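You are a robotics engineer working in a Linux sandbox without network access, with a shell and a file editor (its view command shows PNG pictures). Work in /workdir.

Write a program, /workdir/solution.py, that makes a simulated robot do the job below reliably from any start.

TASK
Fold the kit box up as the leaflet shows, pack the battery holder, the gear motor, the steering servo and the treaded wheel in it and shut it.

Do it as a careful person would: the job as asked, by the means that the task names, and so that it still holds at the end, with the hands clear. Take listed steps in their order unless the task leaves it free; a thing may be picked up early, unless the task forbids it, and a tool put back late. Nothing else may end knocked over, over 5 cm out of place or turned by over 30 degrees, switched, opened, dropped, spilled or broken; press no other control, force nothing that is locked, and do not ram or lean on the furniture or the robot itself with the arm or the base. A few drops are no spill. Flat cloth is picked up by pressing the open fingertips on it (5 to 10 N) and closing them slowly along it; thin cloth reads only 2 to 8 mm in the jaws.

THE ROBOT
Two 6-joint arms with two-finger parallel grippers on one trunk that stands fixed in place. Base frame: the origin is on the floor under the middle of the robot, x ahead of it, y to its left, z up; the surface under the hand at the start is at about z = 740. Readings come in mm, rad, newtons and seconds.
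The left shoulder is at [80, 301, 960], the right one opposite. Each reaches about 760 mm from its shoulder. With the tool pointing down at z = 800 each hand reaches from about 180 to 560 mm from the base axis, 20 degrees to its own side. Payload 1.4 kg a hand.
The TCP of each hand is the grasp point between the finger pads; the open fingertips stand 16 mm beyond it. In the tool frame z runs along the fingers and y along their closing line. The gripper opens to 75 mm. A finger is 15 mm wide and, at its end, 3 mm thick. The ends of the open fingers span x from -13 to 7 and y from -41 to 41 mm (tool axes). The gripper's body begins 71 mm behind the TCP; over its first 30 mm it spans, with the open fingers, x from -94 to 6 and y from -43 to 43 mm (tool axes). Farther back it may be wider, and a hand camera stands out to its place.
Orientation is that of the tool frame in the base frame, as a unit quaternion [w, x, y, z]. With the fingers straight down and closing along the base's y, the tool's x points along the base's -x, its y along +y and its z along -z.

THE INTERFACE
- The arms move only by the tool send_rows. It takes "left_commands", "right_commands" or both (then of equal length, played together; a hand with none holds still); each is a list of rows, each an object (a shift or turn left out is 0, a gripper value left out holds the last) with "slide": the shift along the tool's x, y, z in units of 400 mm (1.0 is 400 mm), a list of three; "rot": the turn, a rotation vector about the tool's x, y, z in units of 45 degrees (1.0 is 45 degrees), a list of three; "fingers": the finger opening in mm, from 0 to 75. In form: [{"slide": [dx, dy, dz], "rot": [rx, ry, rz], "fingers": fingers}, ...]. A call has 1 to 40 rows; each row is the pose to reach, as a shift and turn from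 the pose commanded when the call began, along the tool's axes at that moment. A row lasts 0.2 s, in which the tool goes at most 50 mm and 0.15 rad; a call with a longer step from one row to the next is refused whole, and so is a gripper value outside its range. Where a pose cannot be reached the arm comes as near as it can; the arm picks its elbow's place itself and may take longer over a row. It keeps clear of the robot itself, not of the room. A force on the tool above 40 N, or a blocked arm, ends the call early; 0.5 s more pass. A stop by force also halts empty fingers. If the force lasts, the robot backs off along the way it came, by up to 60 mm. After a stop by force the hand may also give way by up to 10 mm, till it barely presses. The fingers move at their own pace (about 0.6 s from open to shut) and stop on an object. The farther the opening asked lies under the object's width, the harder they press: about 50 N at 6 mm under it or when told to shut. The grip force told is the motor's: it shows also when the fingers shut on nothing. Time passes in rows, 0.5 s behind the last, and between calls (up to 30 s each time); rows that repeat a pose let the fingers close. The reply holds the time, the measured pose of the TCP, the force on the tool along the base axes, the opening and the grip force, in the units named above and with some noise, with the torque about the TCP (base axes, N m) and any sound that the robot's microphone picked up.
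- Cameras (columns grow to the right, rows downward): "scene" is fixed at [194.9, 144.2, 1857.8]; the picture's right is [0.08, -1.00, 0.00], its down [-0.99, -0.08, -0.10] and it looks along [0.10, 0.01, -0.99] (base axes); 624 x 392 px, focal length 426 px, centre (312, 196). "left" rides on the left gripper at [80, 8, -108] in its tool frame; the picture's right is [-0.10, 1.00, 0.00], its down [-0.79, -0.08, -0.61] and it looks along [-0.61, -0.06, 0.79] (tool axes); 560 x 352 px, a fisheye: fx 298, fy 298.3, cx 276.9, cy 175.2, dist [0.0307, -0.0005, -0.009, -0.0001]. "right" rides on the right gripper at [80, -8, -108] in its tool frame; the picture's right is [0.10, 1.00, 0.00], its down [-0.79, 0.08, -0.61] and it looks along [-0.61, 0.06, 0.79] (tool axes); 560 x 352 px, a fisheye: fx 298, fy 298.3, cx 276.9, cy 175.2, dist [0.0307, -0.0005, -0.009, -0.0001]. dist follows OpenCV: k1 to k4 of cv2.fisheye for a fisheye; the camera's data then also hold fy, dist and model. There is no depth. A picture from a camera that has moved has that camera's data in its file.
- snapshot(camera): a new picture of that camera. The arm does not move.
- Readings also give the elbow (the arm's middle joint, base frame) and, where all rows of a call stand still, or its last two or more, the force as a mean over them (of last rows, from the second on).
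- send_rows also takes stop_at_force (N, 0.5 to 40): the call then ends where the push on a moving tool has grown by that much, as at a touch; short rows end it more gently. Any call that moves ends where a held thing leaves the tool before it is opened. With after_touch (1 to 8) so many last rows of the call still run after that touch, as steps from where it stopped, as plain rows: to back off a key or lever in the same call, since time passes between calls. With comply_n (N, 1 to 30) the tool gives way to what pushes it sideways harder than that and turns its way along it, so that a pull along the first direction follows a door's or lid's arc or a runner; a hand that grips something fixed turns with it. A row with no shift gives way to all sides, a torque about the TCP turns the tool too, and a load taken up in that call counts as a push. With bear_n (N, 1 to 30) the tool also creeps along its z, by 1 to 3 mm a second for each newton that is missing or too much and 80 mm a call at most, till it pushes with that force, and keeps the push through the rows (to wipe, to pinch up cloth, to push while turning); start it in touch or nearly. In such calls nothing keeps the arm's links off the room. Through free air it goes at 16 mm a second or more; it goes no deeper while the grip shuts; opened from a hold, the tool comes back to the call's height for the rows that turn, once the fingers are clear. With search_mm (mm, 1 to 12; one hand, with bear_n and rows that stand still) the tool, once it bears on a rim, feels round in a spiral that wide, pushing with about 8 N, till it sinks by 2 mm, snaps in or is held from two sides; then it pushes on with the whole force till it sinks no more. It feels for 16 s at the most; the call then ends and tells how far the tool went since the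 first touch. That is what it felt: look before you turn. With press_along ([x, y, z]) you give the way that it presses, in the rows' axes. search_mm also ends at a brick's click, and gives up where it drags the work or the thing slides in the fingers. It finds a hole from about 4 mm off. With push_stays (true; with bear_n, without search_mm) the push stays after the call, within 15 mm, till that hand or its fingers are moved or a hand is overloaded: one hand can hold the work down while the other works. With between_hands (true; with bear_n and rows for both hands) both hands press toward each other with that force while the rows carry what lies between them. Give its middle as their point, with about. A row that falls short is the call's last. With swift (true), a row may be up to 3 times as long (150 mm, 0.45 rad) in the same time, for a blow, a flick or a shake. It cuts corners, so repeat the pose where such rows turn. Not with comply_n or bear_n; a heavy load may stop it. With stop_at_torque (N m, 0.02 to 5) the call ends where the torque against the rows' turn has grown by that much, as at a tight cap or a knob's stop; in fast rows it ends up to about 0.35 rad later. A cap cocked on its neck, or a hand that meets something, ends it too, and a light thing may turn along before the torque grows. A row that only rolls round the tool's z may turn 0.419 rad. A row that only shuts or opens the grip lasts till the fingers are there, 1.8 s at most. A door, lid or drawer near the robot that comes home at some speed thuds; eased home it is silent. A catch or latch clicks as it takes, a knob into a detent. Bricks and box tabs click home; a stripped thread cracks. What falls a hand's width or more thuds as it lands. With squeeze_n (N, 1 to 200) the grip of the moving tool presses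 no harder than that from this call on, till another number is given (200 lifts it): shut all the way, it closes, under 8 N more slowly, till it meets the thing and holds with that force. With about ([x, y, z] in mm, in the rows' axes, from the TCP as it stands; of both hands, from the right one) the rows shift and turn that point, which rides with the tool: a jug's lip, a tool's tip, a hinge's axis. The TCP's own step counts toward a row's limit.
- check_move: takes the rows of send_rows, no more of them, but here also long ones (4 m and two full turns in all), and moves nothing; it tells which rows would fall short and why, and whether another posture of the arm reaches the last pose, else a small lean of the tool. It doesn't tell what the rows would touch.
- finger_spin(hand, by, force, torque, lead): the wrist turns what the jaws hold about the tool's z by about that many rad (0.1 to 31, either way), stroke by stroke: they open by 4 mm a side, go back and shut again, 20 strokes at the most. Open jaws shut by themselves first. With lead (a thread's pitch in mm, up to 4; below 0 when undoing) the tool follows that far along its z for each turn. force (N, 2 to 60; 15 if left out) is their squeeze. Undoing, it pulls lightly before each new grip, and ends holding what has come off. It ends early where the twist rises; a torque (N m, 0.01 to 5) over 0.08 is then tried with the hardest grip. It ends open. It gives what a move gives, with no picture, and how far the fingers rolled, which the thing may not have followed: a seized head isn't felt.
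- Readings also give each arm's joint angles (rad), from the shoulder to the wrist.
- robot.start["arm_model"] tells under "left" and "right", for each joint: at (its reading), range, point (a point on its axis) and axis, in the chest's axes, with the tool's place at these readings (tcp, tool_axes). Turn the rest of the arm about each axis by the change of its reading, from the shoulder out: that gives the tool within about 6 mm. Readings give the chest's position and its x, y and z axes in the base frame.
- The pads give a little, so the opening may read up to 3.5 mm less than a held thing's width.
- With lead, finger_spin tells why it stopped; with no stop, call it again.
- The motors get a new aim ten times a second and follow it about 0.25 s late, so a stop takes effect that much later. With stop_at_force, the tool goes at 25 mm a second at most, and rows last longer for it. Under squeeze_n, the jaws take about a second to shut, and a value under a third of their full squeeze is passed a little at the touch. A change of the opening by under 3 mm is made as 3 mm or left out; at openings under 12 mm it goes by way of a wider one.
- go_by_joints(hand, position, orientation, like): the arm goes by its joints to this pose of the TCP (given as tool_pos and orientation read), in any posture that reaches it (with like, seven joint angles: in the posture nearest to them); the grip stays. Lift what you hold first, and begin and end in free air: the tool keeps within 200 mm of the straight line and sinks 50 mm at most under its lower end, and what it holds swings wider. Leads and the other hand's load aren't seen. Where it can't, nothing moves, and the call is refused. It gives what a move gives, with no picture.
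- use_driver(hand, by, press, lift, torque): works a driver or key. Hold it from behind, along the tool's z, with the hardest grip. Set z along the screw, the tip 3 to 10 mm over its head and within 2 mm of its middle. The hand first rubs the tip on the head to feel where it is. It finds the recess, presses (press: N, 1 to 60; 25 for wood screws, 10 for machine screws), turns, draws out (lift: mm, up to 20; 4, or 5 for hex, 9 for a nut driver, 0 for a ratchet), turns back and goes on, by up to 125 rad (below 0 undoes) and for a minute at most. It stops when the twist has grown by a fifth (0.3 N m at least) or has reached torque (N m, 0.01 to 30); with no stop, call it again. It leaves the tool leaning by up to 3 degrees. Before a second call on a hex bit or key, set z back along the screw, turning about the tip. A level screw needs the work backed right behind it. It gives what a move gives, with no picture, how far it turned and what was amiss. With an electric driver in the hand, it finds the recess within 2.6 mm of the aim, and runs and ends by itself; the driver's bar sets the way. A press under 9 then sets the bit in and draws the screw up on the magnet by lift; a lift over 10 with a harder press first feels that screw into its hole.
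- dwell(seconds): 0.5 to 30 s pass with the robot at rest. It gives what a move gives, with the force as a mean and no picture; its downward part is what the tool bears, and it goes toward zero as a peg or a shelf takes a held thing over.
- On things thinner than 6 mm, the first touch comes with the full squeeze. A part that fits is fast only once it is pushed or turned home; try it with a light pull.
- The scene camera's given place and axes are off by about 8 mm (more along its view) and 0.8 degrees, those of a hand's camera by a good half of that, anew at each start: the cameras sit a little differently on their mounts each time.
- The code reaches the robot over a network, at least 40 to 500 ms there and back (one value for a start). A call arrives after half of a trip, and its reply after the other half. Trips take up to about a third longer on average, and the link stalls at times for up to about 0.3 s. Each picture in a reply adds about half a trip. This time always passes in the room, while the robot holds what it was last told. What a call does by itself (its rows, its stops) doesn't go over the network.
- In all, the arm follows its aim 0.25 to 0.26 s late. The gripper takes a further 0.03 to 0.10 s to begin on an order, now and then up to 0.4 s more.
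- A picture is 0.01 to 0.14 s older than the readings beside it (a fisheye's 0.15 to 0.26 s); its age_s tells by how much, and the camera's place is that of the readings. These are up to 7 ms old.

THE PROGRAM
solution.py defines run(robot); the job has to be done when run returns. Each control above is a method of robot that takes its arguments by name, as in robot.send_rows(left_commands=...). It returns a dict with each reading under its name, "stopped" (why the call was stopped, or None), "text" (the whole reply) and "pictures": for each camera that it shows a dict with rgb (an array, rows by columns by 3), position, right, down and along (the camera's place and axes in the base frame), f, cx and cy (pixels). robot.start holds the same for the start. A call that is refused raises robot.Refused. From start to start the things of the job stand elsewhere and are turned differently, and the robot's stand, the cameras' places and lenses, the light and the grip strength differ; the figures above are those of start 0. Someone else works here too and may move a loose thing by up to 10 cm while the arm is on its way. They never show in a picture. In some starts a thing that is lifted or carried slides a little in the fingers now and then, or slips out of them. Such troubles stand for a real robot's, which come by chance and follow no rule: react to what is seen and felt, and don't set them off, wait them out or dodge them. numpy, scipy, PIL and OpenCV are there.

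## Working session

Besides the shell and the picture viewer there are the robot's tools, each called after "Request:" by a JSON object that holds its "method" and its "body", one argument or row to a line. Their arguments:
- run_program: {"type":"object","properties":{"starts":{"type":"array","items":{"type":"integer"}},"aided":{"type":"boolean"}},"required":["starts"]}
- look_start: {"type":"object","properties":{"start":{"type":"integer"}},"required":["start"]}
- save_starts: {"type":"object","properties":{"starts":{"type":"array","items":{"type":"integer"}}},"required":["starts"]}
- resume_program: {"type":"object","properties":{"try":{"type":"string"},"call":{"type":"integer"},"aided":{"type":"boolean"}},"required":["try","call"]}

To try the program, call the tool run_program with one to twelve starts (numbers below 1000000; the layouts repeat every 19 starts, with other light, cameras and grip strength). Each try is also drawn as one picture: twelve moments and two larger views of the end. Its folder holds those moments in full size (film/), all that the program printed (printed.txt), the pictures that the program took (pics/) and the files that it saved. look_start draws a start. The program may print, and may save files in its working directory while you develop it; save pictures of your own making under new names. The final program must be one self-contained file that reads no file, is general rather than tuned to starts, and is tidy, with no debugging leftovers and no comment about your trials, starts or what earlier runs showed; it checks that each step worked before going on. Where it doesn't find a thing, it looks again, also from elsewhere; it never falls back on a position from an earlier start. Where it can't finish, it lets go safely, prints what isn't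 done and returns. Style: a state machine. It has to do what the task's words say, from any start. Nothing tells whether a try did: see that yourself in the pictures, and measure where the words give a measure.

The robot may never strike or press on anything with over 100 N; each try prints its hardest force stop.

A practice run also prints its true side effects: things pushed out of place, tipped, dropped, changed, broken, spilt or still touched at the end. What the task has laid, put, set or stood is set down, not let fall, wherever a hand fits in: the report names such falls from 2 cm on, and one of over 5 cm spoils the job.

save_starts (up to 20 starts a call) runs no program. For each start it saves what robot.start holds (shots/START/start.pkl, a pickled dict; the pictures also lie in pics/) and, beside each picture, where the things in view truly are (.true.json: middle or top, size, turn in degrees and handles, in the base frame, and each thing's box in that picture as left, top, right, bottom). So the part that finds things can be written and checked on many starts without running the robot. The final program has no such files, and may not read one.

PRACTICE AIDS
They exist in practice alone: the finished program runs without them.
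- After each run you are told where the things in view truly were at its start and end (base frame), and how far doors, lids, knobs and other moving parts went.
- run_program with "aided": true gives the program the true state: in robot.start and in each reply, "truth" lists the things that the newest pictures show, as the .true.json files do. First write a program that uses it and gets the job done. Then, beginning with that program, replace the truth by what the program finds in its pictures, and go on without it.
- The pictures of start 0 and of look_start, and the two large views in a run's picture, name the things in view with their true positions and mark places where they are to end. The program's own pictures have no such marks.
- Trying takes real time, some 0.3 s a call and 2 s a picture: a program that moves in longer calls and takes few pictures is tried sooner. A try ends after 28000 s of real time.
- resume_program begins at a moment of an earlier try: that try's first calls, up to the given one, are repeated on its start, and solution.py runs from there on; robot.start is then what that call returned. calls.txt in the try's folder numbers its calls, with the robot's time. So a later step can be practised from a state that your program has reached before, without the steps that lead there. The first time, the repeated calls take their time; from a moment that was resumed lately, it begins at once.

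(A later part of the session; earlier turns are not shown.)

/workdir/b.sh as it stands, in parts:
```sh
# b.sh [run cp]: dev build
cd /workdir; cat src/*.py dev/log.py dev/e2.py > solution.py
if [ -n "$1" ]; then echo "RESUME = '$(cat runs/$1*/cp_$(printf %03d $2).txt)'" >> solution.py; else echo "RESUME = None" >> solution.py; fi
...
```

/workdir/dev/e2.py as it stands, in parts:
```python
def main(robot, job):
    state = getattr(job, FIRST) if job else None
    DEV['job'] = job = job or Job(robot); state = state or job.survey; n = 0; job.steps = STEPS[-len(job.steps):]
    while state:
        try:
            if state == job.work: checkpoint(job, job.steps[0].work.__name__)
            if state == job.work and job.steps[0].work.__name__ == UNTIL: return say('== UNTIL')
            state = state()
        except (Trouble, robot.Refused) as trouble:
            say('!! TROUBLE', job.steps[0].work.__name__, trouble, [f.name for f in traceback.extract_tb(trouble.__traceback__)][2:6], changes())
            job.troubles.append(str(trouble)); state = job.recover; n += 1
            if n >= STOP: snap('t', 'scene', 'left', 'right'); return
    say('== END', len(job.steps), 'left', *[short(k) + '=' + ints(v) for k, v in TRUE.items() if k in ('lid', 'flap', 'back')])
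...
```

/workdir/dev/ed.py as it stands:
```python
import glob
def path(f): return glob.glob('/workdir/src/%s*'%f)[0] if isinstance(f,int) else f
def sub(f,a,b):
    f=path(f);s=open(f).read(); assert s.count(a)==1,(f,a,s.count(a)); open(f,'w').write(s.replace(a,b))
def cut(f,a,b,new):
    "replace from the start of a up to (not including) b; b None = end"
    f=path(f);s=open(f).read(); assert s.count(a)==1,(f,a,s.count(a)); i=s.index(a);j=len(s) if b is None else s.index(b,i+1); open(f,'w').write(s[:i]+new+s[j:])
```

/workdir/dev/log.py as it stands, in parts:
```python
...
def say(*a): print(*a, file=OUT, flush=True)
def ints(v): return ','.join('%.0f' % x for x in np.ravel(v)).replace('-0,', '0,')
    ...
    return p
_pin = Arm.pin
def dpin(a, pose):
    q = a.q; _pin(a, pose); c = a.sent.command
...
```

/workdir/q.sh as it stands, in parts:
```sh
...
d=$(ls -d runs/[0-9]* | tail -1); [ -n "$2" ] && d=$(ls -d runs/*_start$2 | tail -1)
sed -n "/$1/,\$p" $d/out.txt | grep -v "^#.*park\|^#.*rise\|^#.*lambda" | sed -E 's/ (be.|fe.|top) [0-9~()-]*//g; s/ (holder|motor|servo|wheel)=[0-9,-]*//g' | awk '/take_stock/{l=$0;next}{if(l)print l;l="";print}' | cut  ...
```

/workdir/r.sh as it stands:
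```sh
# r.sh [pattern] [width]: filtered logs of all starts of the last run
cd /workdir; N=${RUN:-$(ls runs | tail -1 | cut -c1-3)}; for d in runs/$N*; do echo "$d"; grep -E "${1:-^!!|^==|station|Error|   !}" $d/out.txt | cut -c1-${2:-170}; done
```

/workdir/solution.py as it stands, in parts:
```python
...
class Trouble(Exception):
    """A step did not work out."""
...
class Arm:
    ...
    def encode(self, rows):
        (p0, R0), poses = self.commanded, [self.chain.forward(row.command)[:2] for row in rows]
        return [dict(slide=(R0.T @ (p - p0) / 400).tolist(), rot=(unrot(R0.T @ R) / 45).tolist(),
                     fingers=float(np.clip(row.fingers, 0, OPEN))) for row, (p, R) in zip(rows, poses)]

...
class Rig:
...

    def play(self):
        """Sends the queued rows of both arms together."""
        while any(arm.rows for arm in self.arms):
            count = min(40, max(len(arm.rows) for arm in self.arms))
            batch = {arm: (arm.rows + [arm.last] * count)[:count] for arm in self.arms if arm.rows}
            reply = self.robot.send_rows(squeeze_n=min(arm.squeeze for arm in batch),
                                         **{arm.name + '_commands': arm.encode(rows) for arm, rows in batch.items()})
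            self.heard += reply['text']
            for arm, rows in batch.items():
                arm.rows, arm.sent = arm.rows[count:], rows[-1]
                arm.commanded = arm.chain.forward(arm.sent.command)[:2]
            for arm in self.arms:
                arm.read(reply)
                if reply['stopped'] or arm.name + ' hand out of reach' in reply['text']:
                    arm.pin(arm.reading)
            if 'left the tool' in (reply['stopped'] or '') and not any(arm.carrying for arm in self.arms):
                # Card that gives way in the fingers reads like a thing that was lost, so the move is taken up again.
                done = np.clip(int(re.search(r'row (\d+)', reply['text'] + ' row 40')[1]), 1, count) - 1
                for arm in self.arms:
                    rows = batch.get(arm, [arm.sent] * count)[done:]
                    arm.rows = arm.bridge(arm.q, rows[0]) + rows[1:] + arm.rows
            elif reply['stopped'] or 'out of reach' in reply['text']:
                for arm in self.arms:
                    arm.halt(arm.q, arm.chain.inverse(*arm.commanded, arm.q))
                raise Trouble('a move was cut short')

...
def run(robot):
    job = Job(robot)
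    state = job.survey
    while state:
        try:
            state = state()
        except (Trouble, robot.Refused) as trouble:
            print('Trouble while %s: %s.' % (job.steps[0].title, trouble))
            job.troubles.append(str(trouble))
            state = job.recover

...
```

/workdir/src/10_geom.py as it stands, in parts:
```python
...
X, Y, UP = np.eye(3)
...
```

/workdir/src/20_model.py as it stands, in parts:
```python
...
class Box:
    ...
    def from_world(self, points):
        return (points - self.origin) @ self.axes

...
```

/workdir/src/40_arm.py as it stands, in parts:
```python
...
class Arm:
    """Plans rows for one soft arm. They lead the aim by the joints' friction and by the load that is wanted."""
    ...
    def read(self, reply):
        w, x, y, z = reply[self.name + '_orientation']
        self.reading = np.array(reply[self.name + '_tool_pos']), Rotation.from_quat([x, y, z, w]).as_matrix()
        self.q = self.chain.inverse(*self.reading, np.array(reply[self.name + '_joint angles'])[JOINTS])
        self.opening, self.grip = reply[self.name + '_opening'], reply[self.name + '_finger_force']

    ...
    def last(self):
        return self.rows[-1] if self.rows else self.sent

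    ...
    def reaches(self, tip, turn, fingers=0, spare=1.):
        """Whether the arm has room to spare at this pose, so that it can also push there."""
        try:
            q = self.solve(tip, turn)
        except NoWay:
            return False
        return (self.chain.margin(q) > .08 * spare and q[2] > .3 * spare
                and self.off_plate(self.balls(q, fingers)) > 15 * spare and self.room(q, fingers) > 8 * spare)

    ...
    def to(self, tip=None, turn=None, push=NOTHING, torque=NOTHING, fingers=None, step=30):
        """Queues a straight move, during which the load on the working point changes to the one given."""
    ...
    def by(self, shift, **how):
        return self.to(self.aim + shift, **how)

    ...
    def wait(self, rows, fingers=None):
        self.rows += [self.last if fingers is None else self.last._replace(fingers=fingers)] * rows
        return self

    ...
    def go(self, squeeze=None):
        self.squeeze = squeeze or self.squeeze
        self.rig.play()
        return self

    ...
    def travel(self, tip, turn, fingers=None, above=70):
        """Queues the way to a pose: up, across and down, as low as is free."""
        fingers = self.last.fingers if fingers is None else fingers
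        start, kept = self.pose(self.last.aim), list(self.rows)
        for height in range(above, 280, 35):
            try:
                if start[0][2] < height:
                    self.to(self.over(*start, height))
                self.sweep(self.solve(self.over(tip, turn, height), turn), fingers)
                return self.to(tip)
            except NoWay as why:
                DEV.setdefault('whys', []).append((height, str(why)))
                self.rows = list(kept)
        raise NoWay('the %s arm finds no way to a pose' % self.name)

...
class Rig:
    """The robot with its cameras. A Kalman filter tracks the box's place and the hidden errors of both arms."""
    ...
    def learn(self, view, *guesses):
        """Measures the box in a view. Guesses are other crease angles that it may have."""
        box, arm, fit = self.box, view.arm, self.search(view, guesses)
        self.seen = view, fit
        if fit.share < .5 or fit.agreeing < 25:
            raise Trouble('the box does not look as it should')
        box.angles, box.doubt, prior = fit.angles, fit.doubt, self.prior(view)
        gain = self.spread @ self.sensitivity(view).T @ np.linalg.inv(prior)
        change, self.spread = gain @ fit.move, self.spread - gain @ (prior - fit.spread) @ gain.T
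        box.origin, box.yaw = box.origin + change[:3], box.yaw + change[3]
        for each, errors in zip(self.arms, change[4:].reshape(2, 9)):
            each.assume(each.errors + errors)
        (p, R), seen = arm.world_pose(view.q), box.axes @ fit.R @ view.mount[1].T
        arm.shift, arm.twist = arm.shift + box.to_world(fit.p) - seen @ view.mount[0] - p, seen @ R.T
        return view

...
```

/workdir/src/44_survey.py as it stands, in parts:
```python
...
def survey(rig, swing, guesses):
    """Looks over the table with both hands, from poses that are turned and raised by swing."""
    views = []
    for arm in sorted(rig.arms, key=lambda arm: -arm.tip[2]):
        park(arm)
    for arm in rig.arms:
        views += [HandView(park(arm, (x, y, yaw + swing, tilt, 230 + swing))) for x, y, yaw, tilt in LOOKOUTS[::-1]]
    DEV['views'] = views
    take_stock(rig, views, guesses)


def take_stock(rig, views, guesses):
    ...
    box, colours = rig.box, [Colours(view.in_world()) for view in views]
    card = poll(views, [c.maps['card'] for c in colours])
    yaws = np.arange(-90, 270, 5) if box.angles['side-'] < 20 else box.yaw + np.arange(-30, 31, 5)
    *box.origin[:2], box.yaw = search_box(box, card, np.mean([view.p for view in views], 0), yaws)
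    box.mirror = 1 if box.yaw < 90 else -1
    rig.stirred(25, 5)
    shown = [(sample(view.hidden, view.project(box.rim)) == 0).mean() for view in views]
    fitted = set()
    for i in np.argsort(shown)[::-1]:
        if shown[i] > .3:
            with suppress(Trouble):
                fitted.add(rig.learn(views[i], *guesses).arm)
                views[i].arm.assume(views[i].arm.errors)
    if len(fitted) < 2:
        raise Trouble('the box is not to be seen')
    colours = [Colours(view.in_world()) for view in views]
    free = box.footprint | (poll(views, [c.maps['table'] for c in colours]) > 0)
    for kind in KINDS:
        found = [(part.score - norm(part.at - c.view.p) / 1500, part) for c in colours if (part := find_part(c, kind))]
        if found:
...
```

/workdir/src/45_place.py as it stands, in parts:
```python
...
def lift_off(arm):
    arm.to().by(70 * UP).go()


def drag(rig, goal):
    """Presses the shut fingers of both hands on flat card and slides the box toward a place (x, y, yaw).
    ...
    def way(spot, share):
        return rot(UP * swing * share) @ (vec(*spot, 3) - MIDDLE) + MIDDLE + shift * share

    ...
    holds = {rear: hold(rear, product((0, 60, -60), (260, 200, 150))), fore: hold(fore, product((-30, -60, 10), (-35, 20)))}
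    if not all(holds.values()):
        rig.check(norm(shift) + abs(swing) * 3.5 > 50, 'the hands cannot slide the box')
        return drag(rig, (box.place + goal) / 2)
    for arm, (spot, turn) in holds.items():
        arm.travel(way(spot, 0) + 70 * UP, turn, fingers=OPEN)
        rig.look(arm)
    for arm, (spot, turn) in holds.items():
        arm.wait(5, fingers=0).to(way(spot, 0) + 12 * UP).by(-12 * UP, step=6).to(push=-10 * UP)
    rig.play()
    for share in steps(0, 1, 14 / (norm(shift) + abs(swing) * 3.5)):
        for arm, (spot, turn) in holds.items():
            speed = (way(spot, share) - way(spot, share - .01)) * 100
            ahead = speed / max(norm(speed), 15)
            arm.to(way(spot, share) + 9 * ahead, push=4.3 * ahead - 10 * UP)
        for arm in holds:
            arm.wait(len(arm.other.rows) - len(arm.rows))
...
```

Request:
{"method": "run_program", "body": {
  "starts": [77,81,85,93],
  "aided": true
}}

```text
start 77: the program ran to its end; ended at 1200 s after 488 calls; force stops 0; side effects: none; picture: runs/110_start77/film.png
truly, at the start (base frame, mm): kit box middle [306.0, -58.0, 741.0], turned 33.0 degrees; battery holder middle [518.0, -86.0, 749.0], turned -89.0 degrees; kit box inside top [305.0, -56.0, 743.0], turned 33.0 degrees; gear motor middle [324.0, 287.0, 749.0], turned 41.0 degrees; steering servo middle [413.0, 170.0, 749.0], turned 109.0 degrees; treaded wheel middle [225.0, -349.0, 749.0], turned 178.0 degrees; kit box right back ear middle [340.0, 91.0, 741.0], turned to 0.0 degrees (shut 90.0, open 0.0); kit box right lid wing middle [275.0, 172.0, 741.0], turned to 0.0 degrees (shut 90.0, open 0.0); kit box front wall middle [364.0, -146.0, 741.0], turned to -0.0 degrees (shut 90.0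, open 0.0); kit box left front ear middle [273.0, -208.0, 741.0], turned to -0.0 degrees (shut 90.0, open 0.0); kit box wall top middle [379.0, -169.0, 741.0], turned to -0.0 degrees (shut 90.0, open 0.0); kit box left side middle [214.0, -119.0, 741.0], turned to 0.0 degrees (shut 90.0, open 0.0); kit box inner wall middle [394.0, -191.0, 741.0], turned to -0.0 degrees (shut 90.0, open 0.0); kit box right side middle [398.0, 3.0, 741.0], turned to 0.0 degrees (shut 90.0, open 0.0); kit box back wall middle [248.0, 30.0, 741.0], turned to -0.0 degrees (shut 90.0, open 0.0); kit box lid middle [192.0, 114.0, 741.0], turned to -0.0 degrees (shut 90.0, open 0.0)
truly, at the end (base frame, mm): kit box middle [374.0, -168.0, 741.0], turned 0.0 degrees; battery holder middle [489.0, -399.0, 749.0], turned -13.0 degrees; kit box inside top [374.0, -167.0, 743.0], turned 0.0 degrees; gear motor middle [508.0, 403.0, 749.0], turned 12.0 degrees; steering servo middle [352.0, 382.0, 749.0], turned -164.0 degrees; treaded wheel middle [256.0, -401.0, 749.0], turned 123.0 degrees; kit box wall top middle [374.0, -247.0, 790.0], turned to 80.2 degrees (shut 90.0, open 0.0); kit box front wall middle [374.0, -250.0, 766.0], turned to 89.5 degrees (shut 90.0, open 0.0); kit box inner wall middle [374.0, -243.0, 767.0], turned to 98.8 degrees (shut 90.0, open 0.0); kit box left side middle [287.0, -168.0, 766.0], turned to 88.6 degrees (shut 90.0, open 0.0); kit box right front ear middle [432.0, -246.0, 766.0], turned to 89.9 degrees (shut 90.0, open 0.0); kit box left back ear middle [314.0, -92.0, 766.0], turned to 92.9 degrees (shut 90.0, open 0.0); kit box lid flap middle [373.0, 134.0, 742.0], turned to 1.4 degrees (shut 90.0, open 0.0); kit box right side middle [461.0, -168.0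, 766.0], turned to 88.6 degrees (shut 90.0, open 0.0); kit box right back ear middle [434.0, -91.0, 766.0], turned to 92.9 degrees (shut 90.0, open 0.0); kit box left lid wing middle [273.0, 41.0, 742.0], turned to 0.1 degrees (shut 90.0, open 0.0)
truly, parts that move: kit box right back ear turns from 90 (shut) to 0 (open) degrees: 0 at the start, -63.2 to 161.4 on the way, 92.9 at the end; kit box right lid wing turns from 90 (shut) to 0 (open) degrees: 0 at the start, 0 to 0.1 on the way, 0.1 at the end; kit box front wall turns from 90 (shut) to 0 (open) degrees: -0 at the start, -0.1 to 90.8 on the way, 89.5 at the end; kit box left front ear turns from 90 (shut) to 0 (open) degrees: -0 at the start, -67.2 to 165.8 on the way, 89.9 at the end; kit box wall top turns from 90 (shut) to 0 (open) degrees: -0 at the start, -0 to 98.2 on the way, 80.2 at the end; kit box left side turns from 90 (shut) to 0 (open) degrees: 0 at the start, 0 to 157.8 on the way, 88.6 at the end; kit box inner wall turns from 90 (shut) to 0 (open) degrees: -0 at the start, -0 to 112.4 on the way, 98.8 at the end; kit box right side turns from 90 (shut) to 0 (open) degrees: 0 at the start, 0 to 156.4 on the way, 88.6 at the end
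Not done: folding the back ears in, creasing the wings and the flap, folding the back wall up, packing the parts, shutting the lid. Last trouble: there is no room to work on the box.

start 81: the program ran to its end; ended at 1872 s after 791 calls; force stops 1, the hardest at 52 N; side effects: none; picture: runs/110_start81/film.png
truly, at the start (base frame, mm): kit box middle [409.0, -2.0, 742.0], turned -179.0 degrees; battery holder middle [398.0, -366.0, 749.0], turned 170.0 degrees; kit box inside top [409.0, -4.0, 743.0], turned -179.0 degrees; gear motor middle [461.0, 406.0, 749.0], turned -178.0 degrees; steering servo middle [490.0, 295.0, 749.0], turned -8.0 degrees; treaded wheel middle [624.0, -322.0, 749.0], turned 85.0 degrees; kit box right back ear middle [299.0, -109.0, 742.0], turned to -0.0 degrees (shut 90.0, open 0.0); kit box back wall middle [410.0, -108.0, 742.0], turned to -0.1 degrees (shut 90.0, open 0.0); kit box right side middle [298.0, -4.0, 742.0], turned to -0.0 degrees (shut 90.0, open 0.0); kit box right lid wing middle [311.0, -213.0, 741.0], turned to 0.0 degrees (shut 90.0, open 0.0); kit box lid middle [411.0, -208.0, 741.0], turned to 0.1 degrees (shut 90.0, open 0.0); kit box right front ear middle [297.0, 104.0, 742.0], turned to 0.0 degrees (shut 90.0, open 0.0); kit box inner wall middle [407.0, 158.0, 742.0], turned to 0.0 degrees (shut 90.0, open 0.0); kit box wall top middle [407.0, 131.0, 742.0], turned to 0.0 degrees (shut 90.0, open 0.0); kit box front wall middle [407.0, 104.0, 742.0], turned to 0.0 degrees (shut 90.0, open 0.0); kit box left back ear middle [520.0, -106.0, 742.0], turned to -0.0 degrees (shut 90.0, open 0.0)
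truly, at the end (base frame, mm): kit box middle [392.0, 104.0, 741.0], turned 179.0 degrees; kit box inside top [392.0, 103.0, 743.0], turned 179.0 degrees; kit box wall top middle [394.0, 183.0, 790.0], turned to 80.3 degrees (shut 90.0, open 0.0); kit box front wall middle [394.0, 186.0, 766.0], turned to 89.5 degrees (shut 90.0, open 0.0); kit box inner wall middle [394.0, 179.0, 767.0], turned to 98.8 degrees (shut 90.0, open 0.0); kit box lid flap middle [394.0, 174.0, 763.0], turned to 84.8 degrees (shut 90.0, open 0.0); kit box right side middle [306.0, 106.0, 766.0], turned to 89.7 degrees (shut 90.0, open 0.0); kit box right lid wing middle [314.0, 101.0, 768.0], turned to 101.7 degrees (shut 90.0, open 0.0); kit box lid middle [392.0, 97.0, 786.0], turned to 94.9 degrees (shut 90.0, open 0.0); kit box right back ear middle [331.0, 27.0, 766.0], turned to 89.8 degrees (shut 90.0, open 0.0); kit box left side middle [479.0, 102.0, 766.0], turned to 89.7 degrees (shut 90.0, open 0.0); kit box back wall middle [390.0, 22.0, 766.0], turned to 87.6 degrees (shut 90.0, open 0.0)
truly, parts that move: kit box right back ear turns from 90 (shut) to 0 (open) degrees: -0 at the start, -41.2 to 164.4 on the way, 89.8 at the end; kit box back wall turns from 90 (shut) to 0 (open) degrees: -0.1 at the start, -5.8 to 90.6 on the way, 87.6 at the end; kit box right side turns from 90 (shut) to 0 (open) degrees: -0 at the start, -0 to 152.1 on the way, 89.7 at the end; kit box right lid wing turns from 90 (shut) to 0 (open) degrees: 0 at the start, 0 to 172 on the way, 101.7 at the end; kit box lid turns from 90 (shut) to 0 (open) degrees: 0.1 at the start, -0.7 to 94.9 on the way, 94.9 at the end; kit box right front ear turns from 90 (shut) to 0 (open) degrees: 0 at the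 start, -40.7 to 167.2 on the way, 89.6 at the end; kit box inner wall turns from 90 (shut) to 0 (open) degrees: 0 at the start, -0.1 to 113.1 on the way, 98.8 at the end; kit box wall top turns from 90 (shut) to 0 (open) degrees: 0 at the start, 0 to 97.9 on the way, 80.3 at the end
The box is folded, packed and shut.

start 85: the program ran to its end; ended at 821 s after 336 calls; force stops 0; side effects: none; picture: runs/110_start85/film.png
truly, at the start (base frame, mm): kit box middle [418.0, -112.0, 742.0], turned 1.0 degrees; battery holder middle [367.0, -378.0, 749.0], turned 114.0 degrees; kit box inside top [418.0, -110.0, 743.0], turned 1.0 degrees; gear motor middle [481.0, 283.0, 749.0], turned 23.0 degrees; steering servo middle [623.0, 207.0, 749.0], turned 88.0 degrees; treaded wheel middle [544.0, -383.0, 749.0], turned -37.0 degrees; kit box left lid wing middle [314.0, 96.0, 741.0], turned to 0.0 degrees (shut 90.0, open 0.0); kit box left back ear middle [306.0, -9.0, 742.0], turned to -0.0 degrees (shut 90.0, open 0.0); kit box lid middle [415.0, 94.0, 741.0], turned to 0.1 degrees (shut 90.0, open 0.0); kit box back wall middle [416.0, -6.0, 742.0], turned to -0.1 degrees (shut 90.0, open 0.0); kit box lid flap middle [413.0, 190.0, 741.0], turned to -0.0 degrees (shut 90.0, open 0.0); kit box left front ear middle [310.0, -221.0, 742.0], turned to 0.0 degrees (shut 90.0, open 0.0); kit box left side middle [308.0, -114.0, 742.0], turned to -0.0 degrees (shut 90.0, open 0.0); kit box right lid wing middle [515.0, 99.0, 741.0], turned to 0.0 degrees (shut 90.0, open 0.0); kit box front wall middle [420.0, -218.0, 742.0], turned to 0.0 degrees (shut 90.0, open 0.0); kit box wall top middle [421.0, -245.0, 742.0], turned to 0.0 degrees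 (shut 90.0, open 0.0)
truly, at the end (base frame, mm): kit box middle [376.0, -170.0, 742.0], turned 2.0 degrees; battery holder middle [316.0, -440.0, 749.0], turned 152.0 degrees; kit box inside top [376.0, -169.0, 743.0], turned 2.0 degrees; gear motor middle [532.0, 324.0, 749.0], turned 3.0 degrees; steering servo middle [548.0, 226.0, 749.0], turned 141.0 degrees; treaded wheel middle [544.0, -383.0, 749.0], turned -37.0 degrees; kit box left front ear middle [320.0, -248.0, 768.0], turned to 95.7 degrees (shut 90.0, open 0.0); kit box left side middle [287.0, -174.0, 766.0], turned to 85.9 degrees (shut 90.0, open 0.0); kit box inner wall middle [382.0, -329.0, 751.0], turned to 17.7 degrees (shut 90.0, open 0.0); kit box wall top middle [381.0, -303.0, 742.0], turned to 3.3 degrees (shut 90.0, open 0.0); kit box front wall middle [380.0, -276.0, 742.0], turned to 0.3 degrees (shut 90.0, open 0.0); kit box right front ear middle [440.0, -244.0, 769.0], turned to 94.2 degrees (shut 90.0, open 0.0); kit box lid flap middle [363.0, 132.0, 742.0], turned to 0.0 degrees (shut 90.0, open 0.0); kit box left back ear middle [269.0, -73.0, 764.0], turned to -30.6 degrees (shut 90.0, open 0.0); kit box right side middle [465.0, -166.0, 765.0], turned to 82.4 degrees (shut 90.0, open 0.0); kit box back wall middle [371.0, -65.0, 742.0], turned to -0.0 degrees (shut 90.0, open 0.0)
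truly, parts that move: kit box left lid wing turns from 90 (shut) to 0 (open) degrees: 0 at the start, 0 to 0.1 on the way, 0.1 at the end; kit box left back ear turns from 90 (shut) to 0 (open) degrees: -0 at the start, -63.9 to -0 on the way, -30.6 at the end; kit box lid turns from 90 (shut) to 0 (open) degrees: 0.1 at the start, -0 to 1.9 on the way, 0 at the end; kit box back wall turns from 90 (shut) to 0 (open) degrees: -0.1 at the start, -1.9 to 0.2 on the way, -0 at the end; kit box lid flap turns from 90 (shut) to 0 (open) degrees: -0 at the start, -0 to -0 on the way, 0 at the end; kit box left front ear turns from 90 (shut) to 0 (open) degrees: 0 at the start, -64 to 166.5 on the way, 95.7 at the end; kit box left side turns from 90 (shut) to 0 (open) degrees: -0 at the start, -0 to 156.5 on the way, 85.9 at the end; kit box right lid wing turns from 90 (shut) to 0 (open) degrees: 0 at the start, 0 to 0.1 on the way, 0.1 at the end
Not done: folding the front ears in, rolling the front wall over the ears, folding the back ears in, creasing the wings and the flap, folding the back wall up, packing the parts, shutting the lid. Last trouble: there is no room to work on the box.

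start 93: the program ran to its end; ended at 1375 s after 615 calls; force stops 1, the hardest at 40 N; side effects: none; picture: runs/110_start93/film.png
truly, at the start (base frame, mm): kit box middle [401.0, 50.0, 741.0], turned -3.0 degrees; battery holder middle [462.0, -311.0, 749.0], turned 110.0 degrees; kit box inside top [401.0, 52.0, 743.0], turned -3.0 degrees; gear motor middle [498.0, 189.0, 752.0], turned 62.0 degrees; steering servo middle [234.0, 377.0, 749.0], turned -71.0 degrees; treaded wheel middle [510.0, -88.0, 752.0], turned 166.0 degrees; kit box left front ear middle [284.0, -51.0, 742.0], turned to -0.0 degrees (shut 90.0, open 0.0); kit box inner wall middle [392.0, -110.0, 742.0], turned to -0.0 degrees (shut 90.0, open 0.0); kit box wall top middle [393.0, -83.0, 742.0], turned to -0.0 degrees (shut 90.0, open 0.0); kit box front wall middle [395.0, -56.0, 742.0], turned to -0.0 degrees (shut 90.0, open 0.0); kit box left back ear middle [296.0, 161.0, 741.0], turned to 0.0 degrees (shut 90.0, open 0.0); kit box left side middle [290.0, 56.0, 741.0], turned to 0.0 degrees (shut 90.0, open 0.0); kit box back wall middle [407.0, 156.0, 741.0], turned to -0.0 degrees (shut 90.0, open 0.0); kit box left lid wing middle [312.0, 265.0, 741.0], turned to 0.0 degrees (shut 90.0, open 0.0); kit box right front ear middle [505.0, -63.0, 741.0], turned to -0.0 degrees (shut 90.0, open 0.0); kit box lid middle [412.0, 256.0, 741.0], turned to 0.0 degrees (shut 90.0, open 0.0)
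truly, at the end (base frame, mm): kit box middle [384.0, -184.0, 742.0], turned 4.0 degrees; battery holder middle [315.0, -470.0, 749.0], turned 147.0 degrees; kit box inside top [384.0, -182.0, 743.0], turned 4.0 degrees; gear motor middle [473.0, 432.0, 749.0], turned 18.0 degrees; steering servo middle [316.0, 434.0, 749.0], turned -3.0 degrees; treaded wheel middle [515.0, -409.0, 749.0], turned 71.0 degrees; kit box wall top middle [389.0, -263.0, 790.0], turned to 79.8 degrees (shut 90.0, open 0.0); kit box left side middle [297.0, -190.0, 766.0], turned to 88.6 degrees (shut 90.0, open 0.0); kit box front wall middle [389.0, -266.0, 766.0], turned to 89.5 degrees (shut 90.0, open 0.0); kit box inner wall middle [389.0, -259.0, 767.0], turned to 99.2 degrees (shut 90.0, open 0.0); kit box right front ear middle [447.0, -258.0, 766.0], turned to 89.9 degrees (shut 90.0, open 0.0); kit box left back ear middle [319.0, -111.0, 767.0], turned to 92.9 degrees (shut 90.0, open 0.0); kit box lid flap middle [365.0, 118.0, 742.0], turned to 1.1 degrees (shut 90.0, open 0.0); kit box right side middle [471.0, -178.0, 766.0], turned to 88.6 degrees (shut 90.0, open 0.0); kit box right back ear middle [439.0, -104.0, 767.0], turned to 93.7 degrees (shut 90.0, open 0.0); kit box back wall middle [377.0, -78.0, 742.0], turned to -1.0 degrees (shut 90.0, open 0.0)
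truly, parts that move: kit box left front ear turns from 90 (shut) to 0 (open) degrees: -0 at the start, -26 to 165.3 on the way, 89.9 at the end; kit box inner wall turns from 90 (shut) to 0 (open) degrees: -0 at the start, -0.2 to 112.5 on the way, 99.2 at the end; kit box wall top turns from 90 (shut) to 0 (open) degrees: -0 at the start, -0 to 97.7 on the way, 79.8 at the end; kit box front wall turns from 90 (shut) to 0 (open) degrees: -0 at the start, -0.1 to 90.9 on the way, 89.5 at the end; kit box left back ear turns from 90 (shut) to 0 (open) degrees: 0 at the start, -25.9 to 163.8 on the way, 92.9 at the end; kit box left side turns from 90 (shut) to 0 (open) degrees: 0 at the start, 0 to 145.5 on the way, 88.6 at the end; kit box back wall turns from 90 (shut) to 0 (open) degrees: -0 at the start, -4.9 to 3.5 on the way, -1 at the end; kit box left lid wing turns from 90 (shut) to 0 (open) degrees: 0 at the start, 0 to 0.1 on the way, 0.1 at the end
Not done: folding the back ears in, creasing the wings and the flap, folding the back wall up, packing the parts, shutting the lid. Last trouble: there is no room to work on the box.
```

```bash
cd /workdir; sh r.sh "^!!|Error|== END" 150 | sed "s/!! TROUBLE //; s/'//g; s/\] .*//" | uniq -c | cut -c6-
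```

```text
 1 runs/110_start77
 1 fold_sides test [fold_sides, crease_in_stages, bend, settle
 1 fold_front_ears test [fold_front_ears, fold_ears, hold_down, settle
 1 fold_front test [fold_front, held_at, lift_off, go
 1 fold_back_ears test [fold_back_ears, fold_ears, inspect, park
 6 fold_back_ears there is no room to work on the box [bring_to_station, find_station
 1 == END 5 left back=-0 lid=-0 flap=1
 1 runs/110_start81
 1 fold_sides test [fold_sides, crease_in_stages, bend, settle
 1 fold_front_ears test [fold_front_ears, fold_ears, turn_ear, settle
 1 fold_front test [fold_front, held_at, crease_top, go
 1 fold_back_ears test [fold_back_ears, fold_ears, turn_ear, go
 1 fold_wings a move was cut short [fold_wings, crease_in_stages, bend, go
 1 fold_wings test [fold_wings, crease_in_stages, bend, go
 1 fold_back test [fold_back, lift_lid, follow, go
 1 pack test [pack, pack_part, move_part, pick_up
 1 shut test [shut, tuck_flap, follow, go
 1 shut the lid does not stay shut [shut, check
 1 == END 0 left back=88 lid=95 flap=85
 1 runs/110_start85
 1 fold_sides test [fold_sides, crease_in_stages, bend, go
 1 fold_front_ears test [fold_front_ears, fold_ears, lift_off, go
 6 fold_front_ears there is no room to work on the box [bring_to_station, find_station
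 1 == END 7 left lid=0 back=-0 flap=0
 1 runs/110_start93
 1 fold_sides the battery holder is not where it was [bring_to_station, lay_aside, move_aside, move_part
 1 fold_sides a move was cut short [bring_to_station, drag, pl, dplay
 1 fold_sides test [fold_sides, crease_in_stages, bend, go
 1 fold_front_ears test [fold_front_ears, fold_ears, turn_ear, look
 1 fold_front test [fold_front, held_at, crease_top, go
 1 fold_back_ears test [fold_back_ears, fold_ears, inspect, look
 6 fold_back_ears there is no room to work on the box [bring_to_station, find_station
 1 == END 5 left back=-1 lid=1 flap=1
```

```bash
cd /workdir; python3 - <<'E'
exec(open('dev/ed.py').read())
sub(45,"    arm.to().by(70 * UP).go()\n\n\ndef drag","    if arm.last.load.any():\n        arm.to().by(70 * UP).go()\n\n\ndef drag")
E
C='s/ (fe.|be.|top) [0-9~()-]*//g; s/ (holder|motor|servo|wheel)=[0-9,-]*//g'
grep -B12 "does not stay shut" runs/110_start81/out.txt | sed -E "$C" | cut -c1-130; grep -B10 "TROUBLE fold_wings a move" runs/110_start81/out.txt | grep -v pin | sed -E "$C" | cut -c1-130;  grep -B9 "TROUBLE fold_sides a move" runs/110_start93/out.txt | grep -v pin | cut -c1-160
```

```text
L734 l take_stock 301/0.96/-175 d57,-19,2 r0,-1,20 boxerr7,3,-1 flap 54~4(50) back 50~2(49) lid 40~3(42)
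L734 r take_stock 344/1.00/-214 d5,-2,0 r0,0,-0 boxerr4,1,-1
L734 l take_stock 265/0.98/-153 d2,-3,1 r-1,-1,0 boxerr3,0,-1
L734 l take_stock 274/0.99/-102 d-1,-1,2 r-1,0,-1 boxerr4,0,-1
L734 r take_stock 313/0.99/-241 d1,0,1 r0,-1,0 boxerr3,0,-1
L734 r take_stock 250/0.95/-182 d0,2,3 r-1,0,0 boxerr3,0,-1 lid 46~2(42)
L734 l take_stock 169/0.79/-23 d7,5,-2 r-1,0,-0 boxerr-4,5,-1 flap 85~2(50) back 85~2(49) lid 94~2(42)
== CP 734 shut sag 1,1,-1,1,1,1 -1,0,-1,0,0,-1
#735 l press_lid 0,-52,48 e-7,-6,-15 r-2,1,0 F1,0,-1 o0/45 
#736 l press_lid 0,-52,128 e0,-1,-2 r-1,0,0 F0,0,1 o0/45 
#737 l inspect -15,-70,190 e0,-1,-2 r0,1,0 F0,0,1 o75 
L738 l inspect 320/0.96/-132 d-3,-5,0 r0,0,0 boxerr-1,1,-1 lid 46~2(42)
!! TROUBLE shut the lid does not stay shut ['shut', 'check'] 
L415 r crease_in_stages 117/0.95/54 d9,-1,-0 r0,0,-2 boxerr0,0,-0 w+ 29~2(31)
#416 r bend 84,220,10 e-2,1,-0 r0,0,-0 F1,0,-2 o75 
#417 r bend 84,220,10 e-1,1,-1 r0,0,0 F1,-2,-1 o75 
#418 r bend 84,220,3 e-1,0,-5 r0,0,0 F0,0,-23 o75 
#419 r bend 84,220,3 e-6,0,-2 r0,1,-0 F-3,-1,-22 o64/12 
*421 r bend 54,220,3 e2,3,5 r2,-1,-0 F-2,1,-26 o14/17 w+=127
   ! send_rows ['stopped in row 4 (right hand): the force on the tool passed its limit at 52 N 
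*424 r bend 67,220,9 e0,0,0 r0,0,0 F-2,2,1 o11/1 box=386,114,742,171,0 w+=85
!! TROUBLE fold_wings a move was cut short ['fold_wings', 'crease_in_stages', 'bend', 'go'] 
#115 l drag 0,260,73 e0,1,-1 r0,0,-0 F-2,1,0 o75 
L116 l drag 113/1.00/-45 d-4,-2,0 r0,0,-0 boxerr-3,8,-0
#117 r drag -30,-35,73 e3,0,1 r0,0,0 F3,1,0 o75 
L118 r drag 246/1.00/-211 d0,-2,1 r0,0,-0 boxerr-3,8,-0
   ! send_rows ['stopped in row 11 (right hand): the force on the tool passed its limit at 40 N 
#121 l drag -3,261,3 e0,0,0 r0,0,0 F0,-1,-0 o0/43 
#121 r drag -31,-38,3 e0,0,0 r0,0,0 F1,0,0 o0 
!! TROUBLE fold_sides a move was cut short ['bring_to_station', 'drag', 'pl', 'dplay'] 
```

```bash
cd /workdir; cp -r src src_110; python3 - <<'E'
exec(open('dev/ed.py').read())
import re
sub(44,'''    for i in np.argsort(shown)[::-1]:
''','''    for rank, i in enumerate(np.argsort(shown)[::-1]):
''')
sub(44,"rig.learn(views[i], *guesses).arm","rig.learn(views[i], *(guesses if rank < 3 else ())).arm")
sub(44,"    DEV['views'] = views\n","")
sub(45,".to(way(spot, 0) + 12 * UP).by(-12 * UP, step=6).to(push=-10 * UP)",".to(way(spot, 0) + 12 * UP).wait(1).by(-12 * UP, step=4).to(push=-10 * UP)")
sub(40,'''            except NoWay as why:
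                DEV.setdefault('whys', []).append((height, str(why)))
''','''            except NoWay:
''')
sub(40,"        self.seen = view, fit\n","")
for n in 46,47:
    f=path(n);s=open(f).read();open(f,'w').write(re.sub(r"    say\(.*\n","",s))
sub('dev/log.py',"_pin = Arm.pin\n",'''_se, _st, _li, _fs = Rig.search, still_there, look_inside, find_station
def dsearch(rig, view, g):
    fit = _se(rig, view, g); rig.seen = view, fit; return fit
Rig.search = dsearch
def still_there(rig, kind, grip):
    a = rig.parts[kind.name]; r = _st(rig, kind, grip); b = rig.parts[kind.name]
    say('   part', kind.name, ints(b.at[:2]), 'moved', ints(b.at - a.at), ints(b.yaw - a.yaw), ints(b.score * 100), grip.arm.name, grip[1:]); return r
def look_inside(rig):
    r = _li(rig); say('   inside', *[n.split()[1] + ' ' + ints([*rig.box.from_world(rig.parts[n].at)[:2], rig.parts[n].score * 100]) for n in r]); return r
def find_station(rig, *a):
    r = _fs(rig, *a)
    if type(rig) is Rig: say('station', ints(r[0].box.place), len(r[1]))
    return r
_pin = Arm.pin
''')
E
cat src/*.py > final.py; grep -n "say\b\|DEV\|\.seen\|print(" final.py; python3 -m pyflakes final.py 2>&1 | head; awk 'length>130' final.py | wc -l; wc final.py; sed -n 1,40p final.py
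python3 - <<'E'
import ast,re
s=open('/workdir/final.py').read();t=ast.parse(s)
names=[n.name for n in ast.walk(t) if isinstance(n,(ast.FunctionDef,ast.ClassDef))]+[n.id for b in t.body if isinstance(b,ast.Assign) for x in b.targets for n in ast.walk(x) if isinstance(n,ast.Name)]+[a.asname or a.name for b in t.body if isinstance(b,(ast.Import,ast.ImportFrom)) for a in b.names]
print('unused',[n for n in set(names) if len(re.findall(r'\b%s\b'%n,s))<2])
for f in ast.walk(t):
    if isinstance(f,ast.FunctionDef):
        loads={n.id for n in ast.walk(f) if isinstance(n,ast.Name) and isinstance(n.ctx,ast.Load)}
        st={n.id for n in ast.walk(f) if isinstance(n,ast.Name) and isinstance(n.ctx,ast.Store)}|{a.arg for a in f.args.args}
        if st-loads-{'_','self'}: print(f.name,st-loads-{'_','self'})
E
```

```text
205:    def footprint(self):
2074:            print('Not done: %s. Last trouble: %s.' % (', '.join(step.title for step in self.steps), self.troubles[-1]))
2076:            print('The box is folded, packed and shut.')
2086:            print('Trouble while %s: %s.' % (job.steps[0].title, trouble))
python3.13: No module named pyflakes
2
 2088 12564 98160 final.py
"""Folds a mailer box from its flat blank, packs four parts in it and shuts it.

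The arms work in the box's frame: its origin is the middle of the box's floor on the table, y runs toward
the lid and x away from the robot. Lengths are in mm, forces in N and crease angles in degrees.
"""
import re
from collections import namedtuple
from contextlib import suppress
from copy import copy, deepcopy
from functools import cached_property
from itertools import groupby, product

import cv2
import numpy as np
from scipy.linalg import block_diag
from scipy.optimize import least_squares
from scipy.spatial.transform import Rotation

X, Y, UP = np.eye(3)
DOWN = np.diag([-1., 1., -1.])
NOTHING = np.zeros(3)


class Trouble(Exception):
    """A step did not work out."""


class NoWay(Trouble):
    """A planned move is out of reach or would meet something; none of it has been sent."""


def vec(*values):
    return np.array(values, float)


def sind(angle):
    return np.sin(np.radians(angle))


def cosd(angle):
unused ['run']
look {'arm'}
check {'failure', 'holds'}
```

```bash
cd /workdir; python3 - <<'E'
exec(open('dev/ed.py').read())
sub(40,'''            reply = self.robot.send_rows(squeeze_n=min(arm.squeeze for arm in batch),
                                         **{arm.name + '_commands': arm.encode(rows) for arm, rows in batch.items()})
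''','''            reply = self.send(batch)
''')
sub(40,'''    def play(self):
        """Sends the queued''','''    def send(self, batch):
        commands = {arm.name + '_commands': arm.encode(rows) for arm, rows in batch.items()}
        try:
            return self.robot.send_rows(squeeze_n=min(arm.squeeze for arm in batch), **commands)
        except self.robot.Refused as refusal:
            for arm in batch:
                arm.rows = []
            raise Trouble('a move was refused') from refusal

    def play(self):
        """Sends the queued''')
sub(70,"except (Trouble, robot.Refused) as trouble:","except Trouble as trouble:")
E
cat src/*.py > solution.py; cp solution.py final_111.py; python3 -c "import solution"; awk 'length>130' solution.py
```

```text
    rivals = (fit_part(colours, other, middle, part.at[2]) for other in KINDS if other is not kind and other.colour == kind.colour)
    return norm(part.at - planned.at) < 20 and abs(turned) < 15 and all(grip.arm.reaches(tip + UP * z, turn, spare=.4) for z in (0, 26))
```

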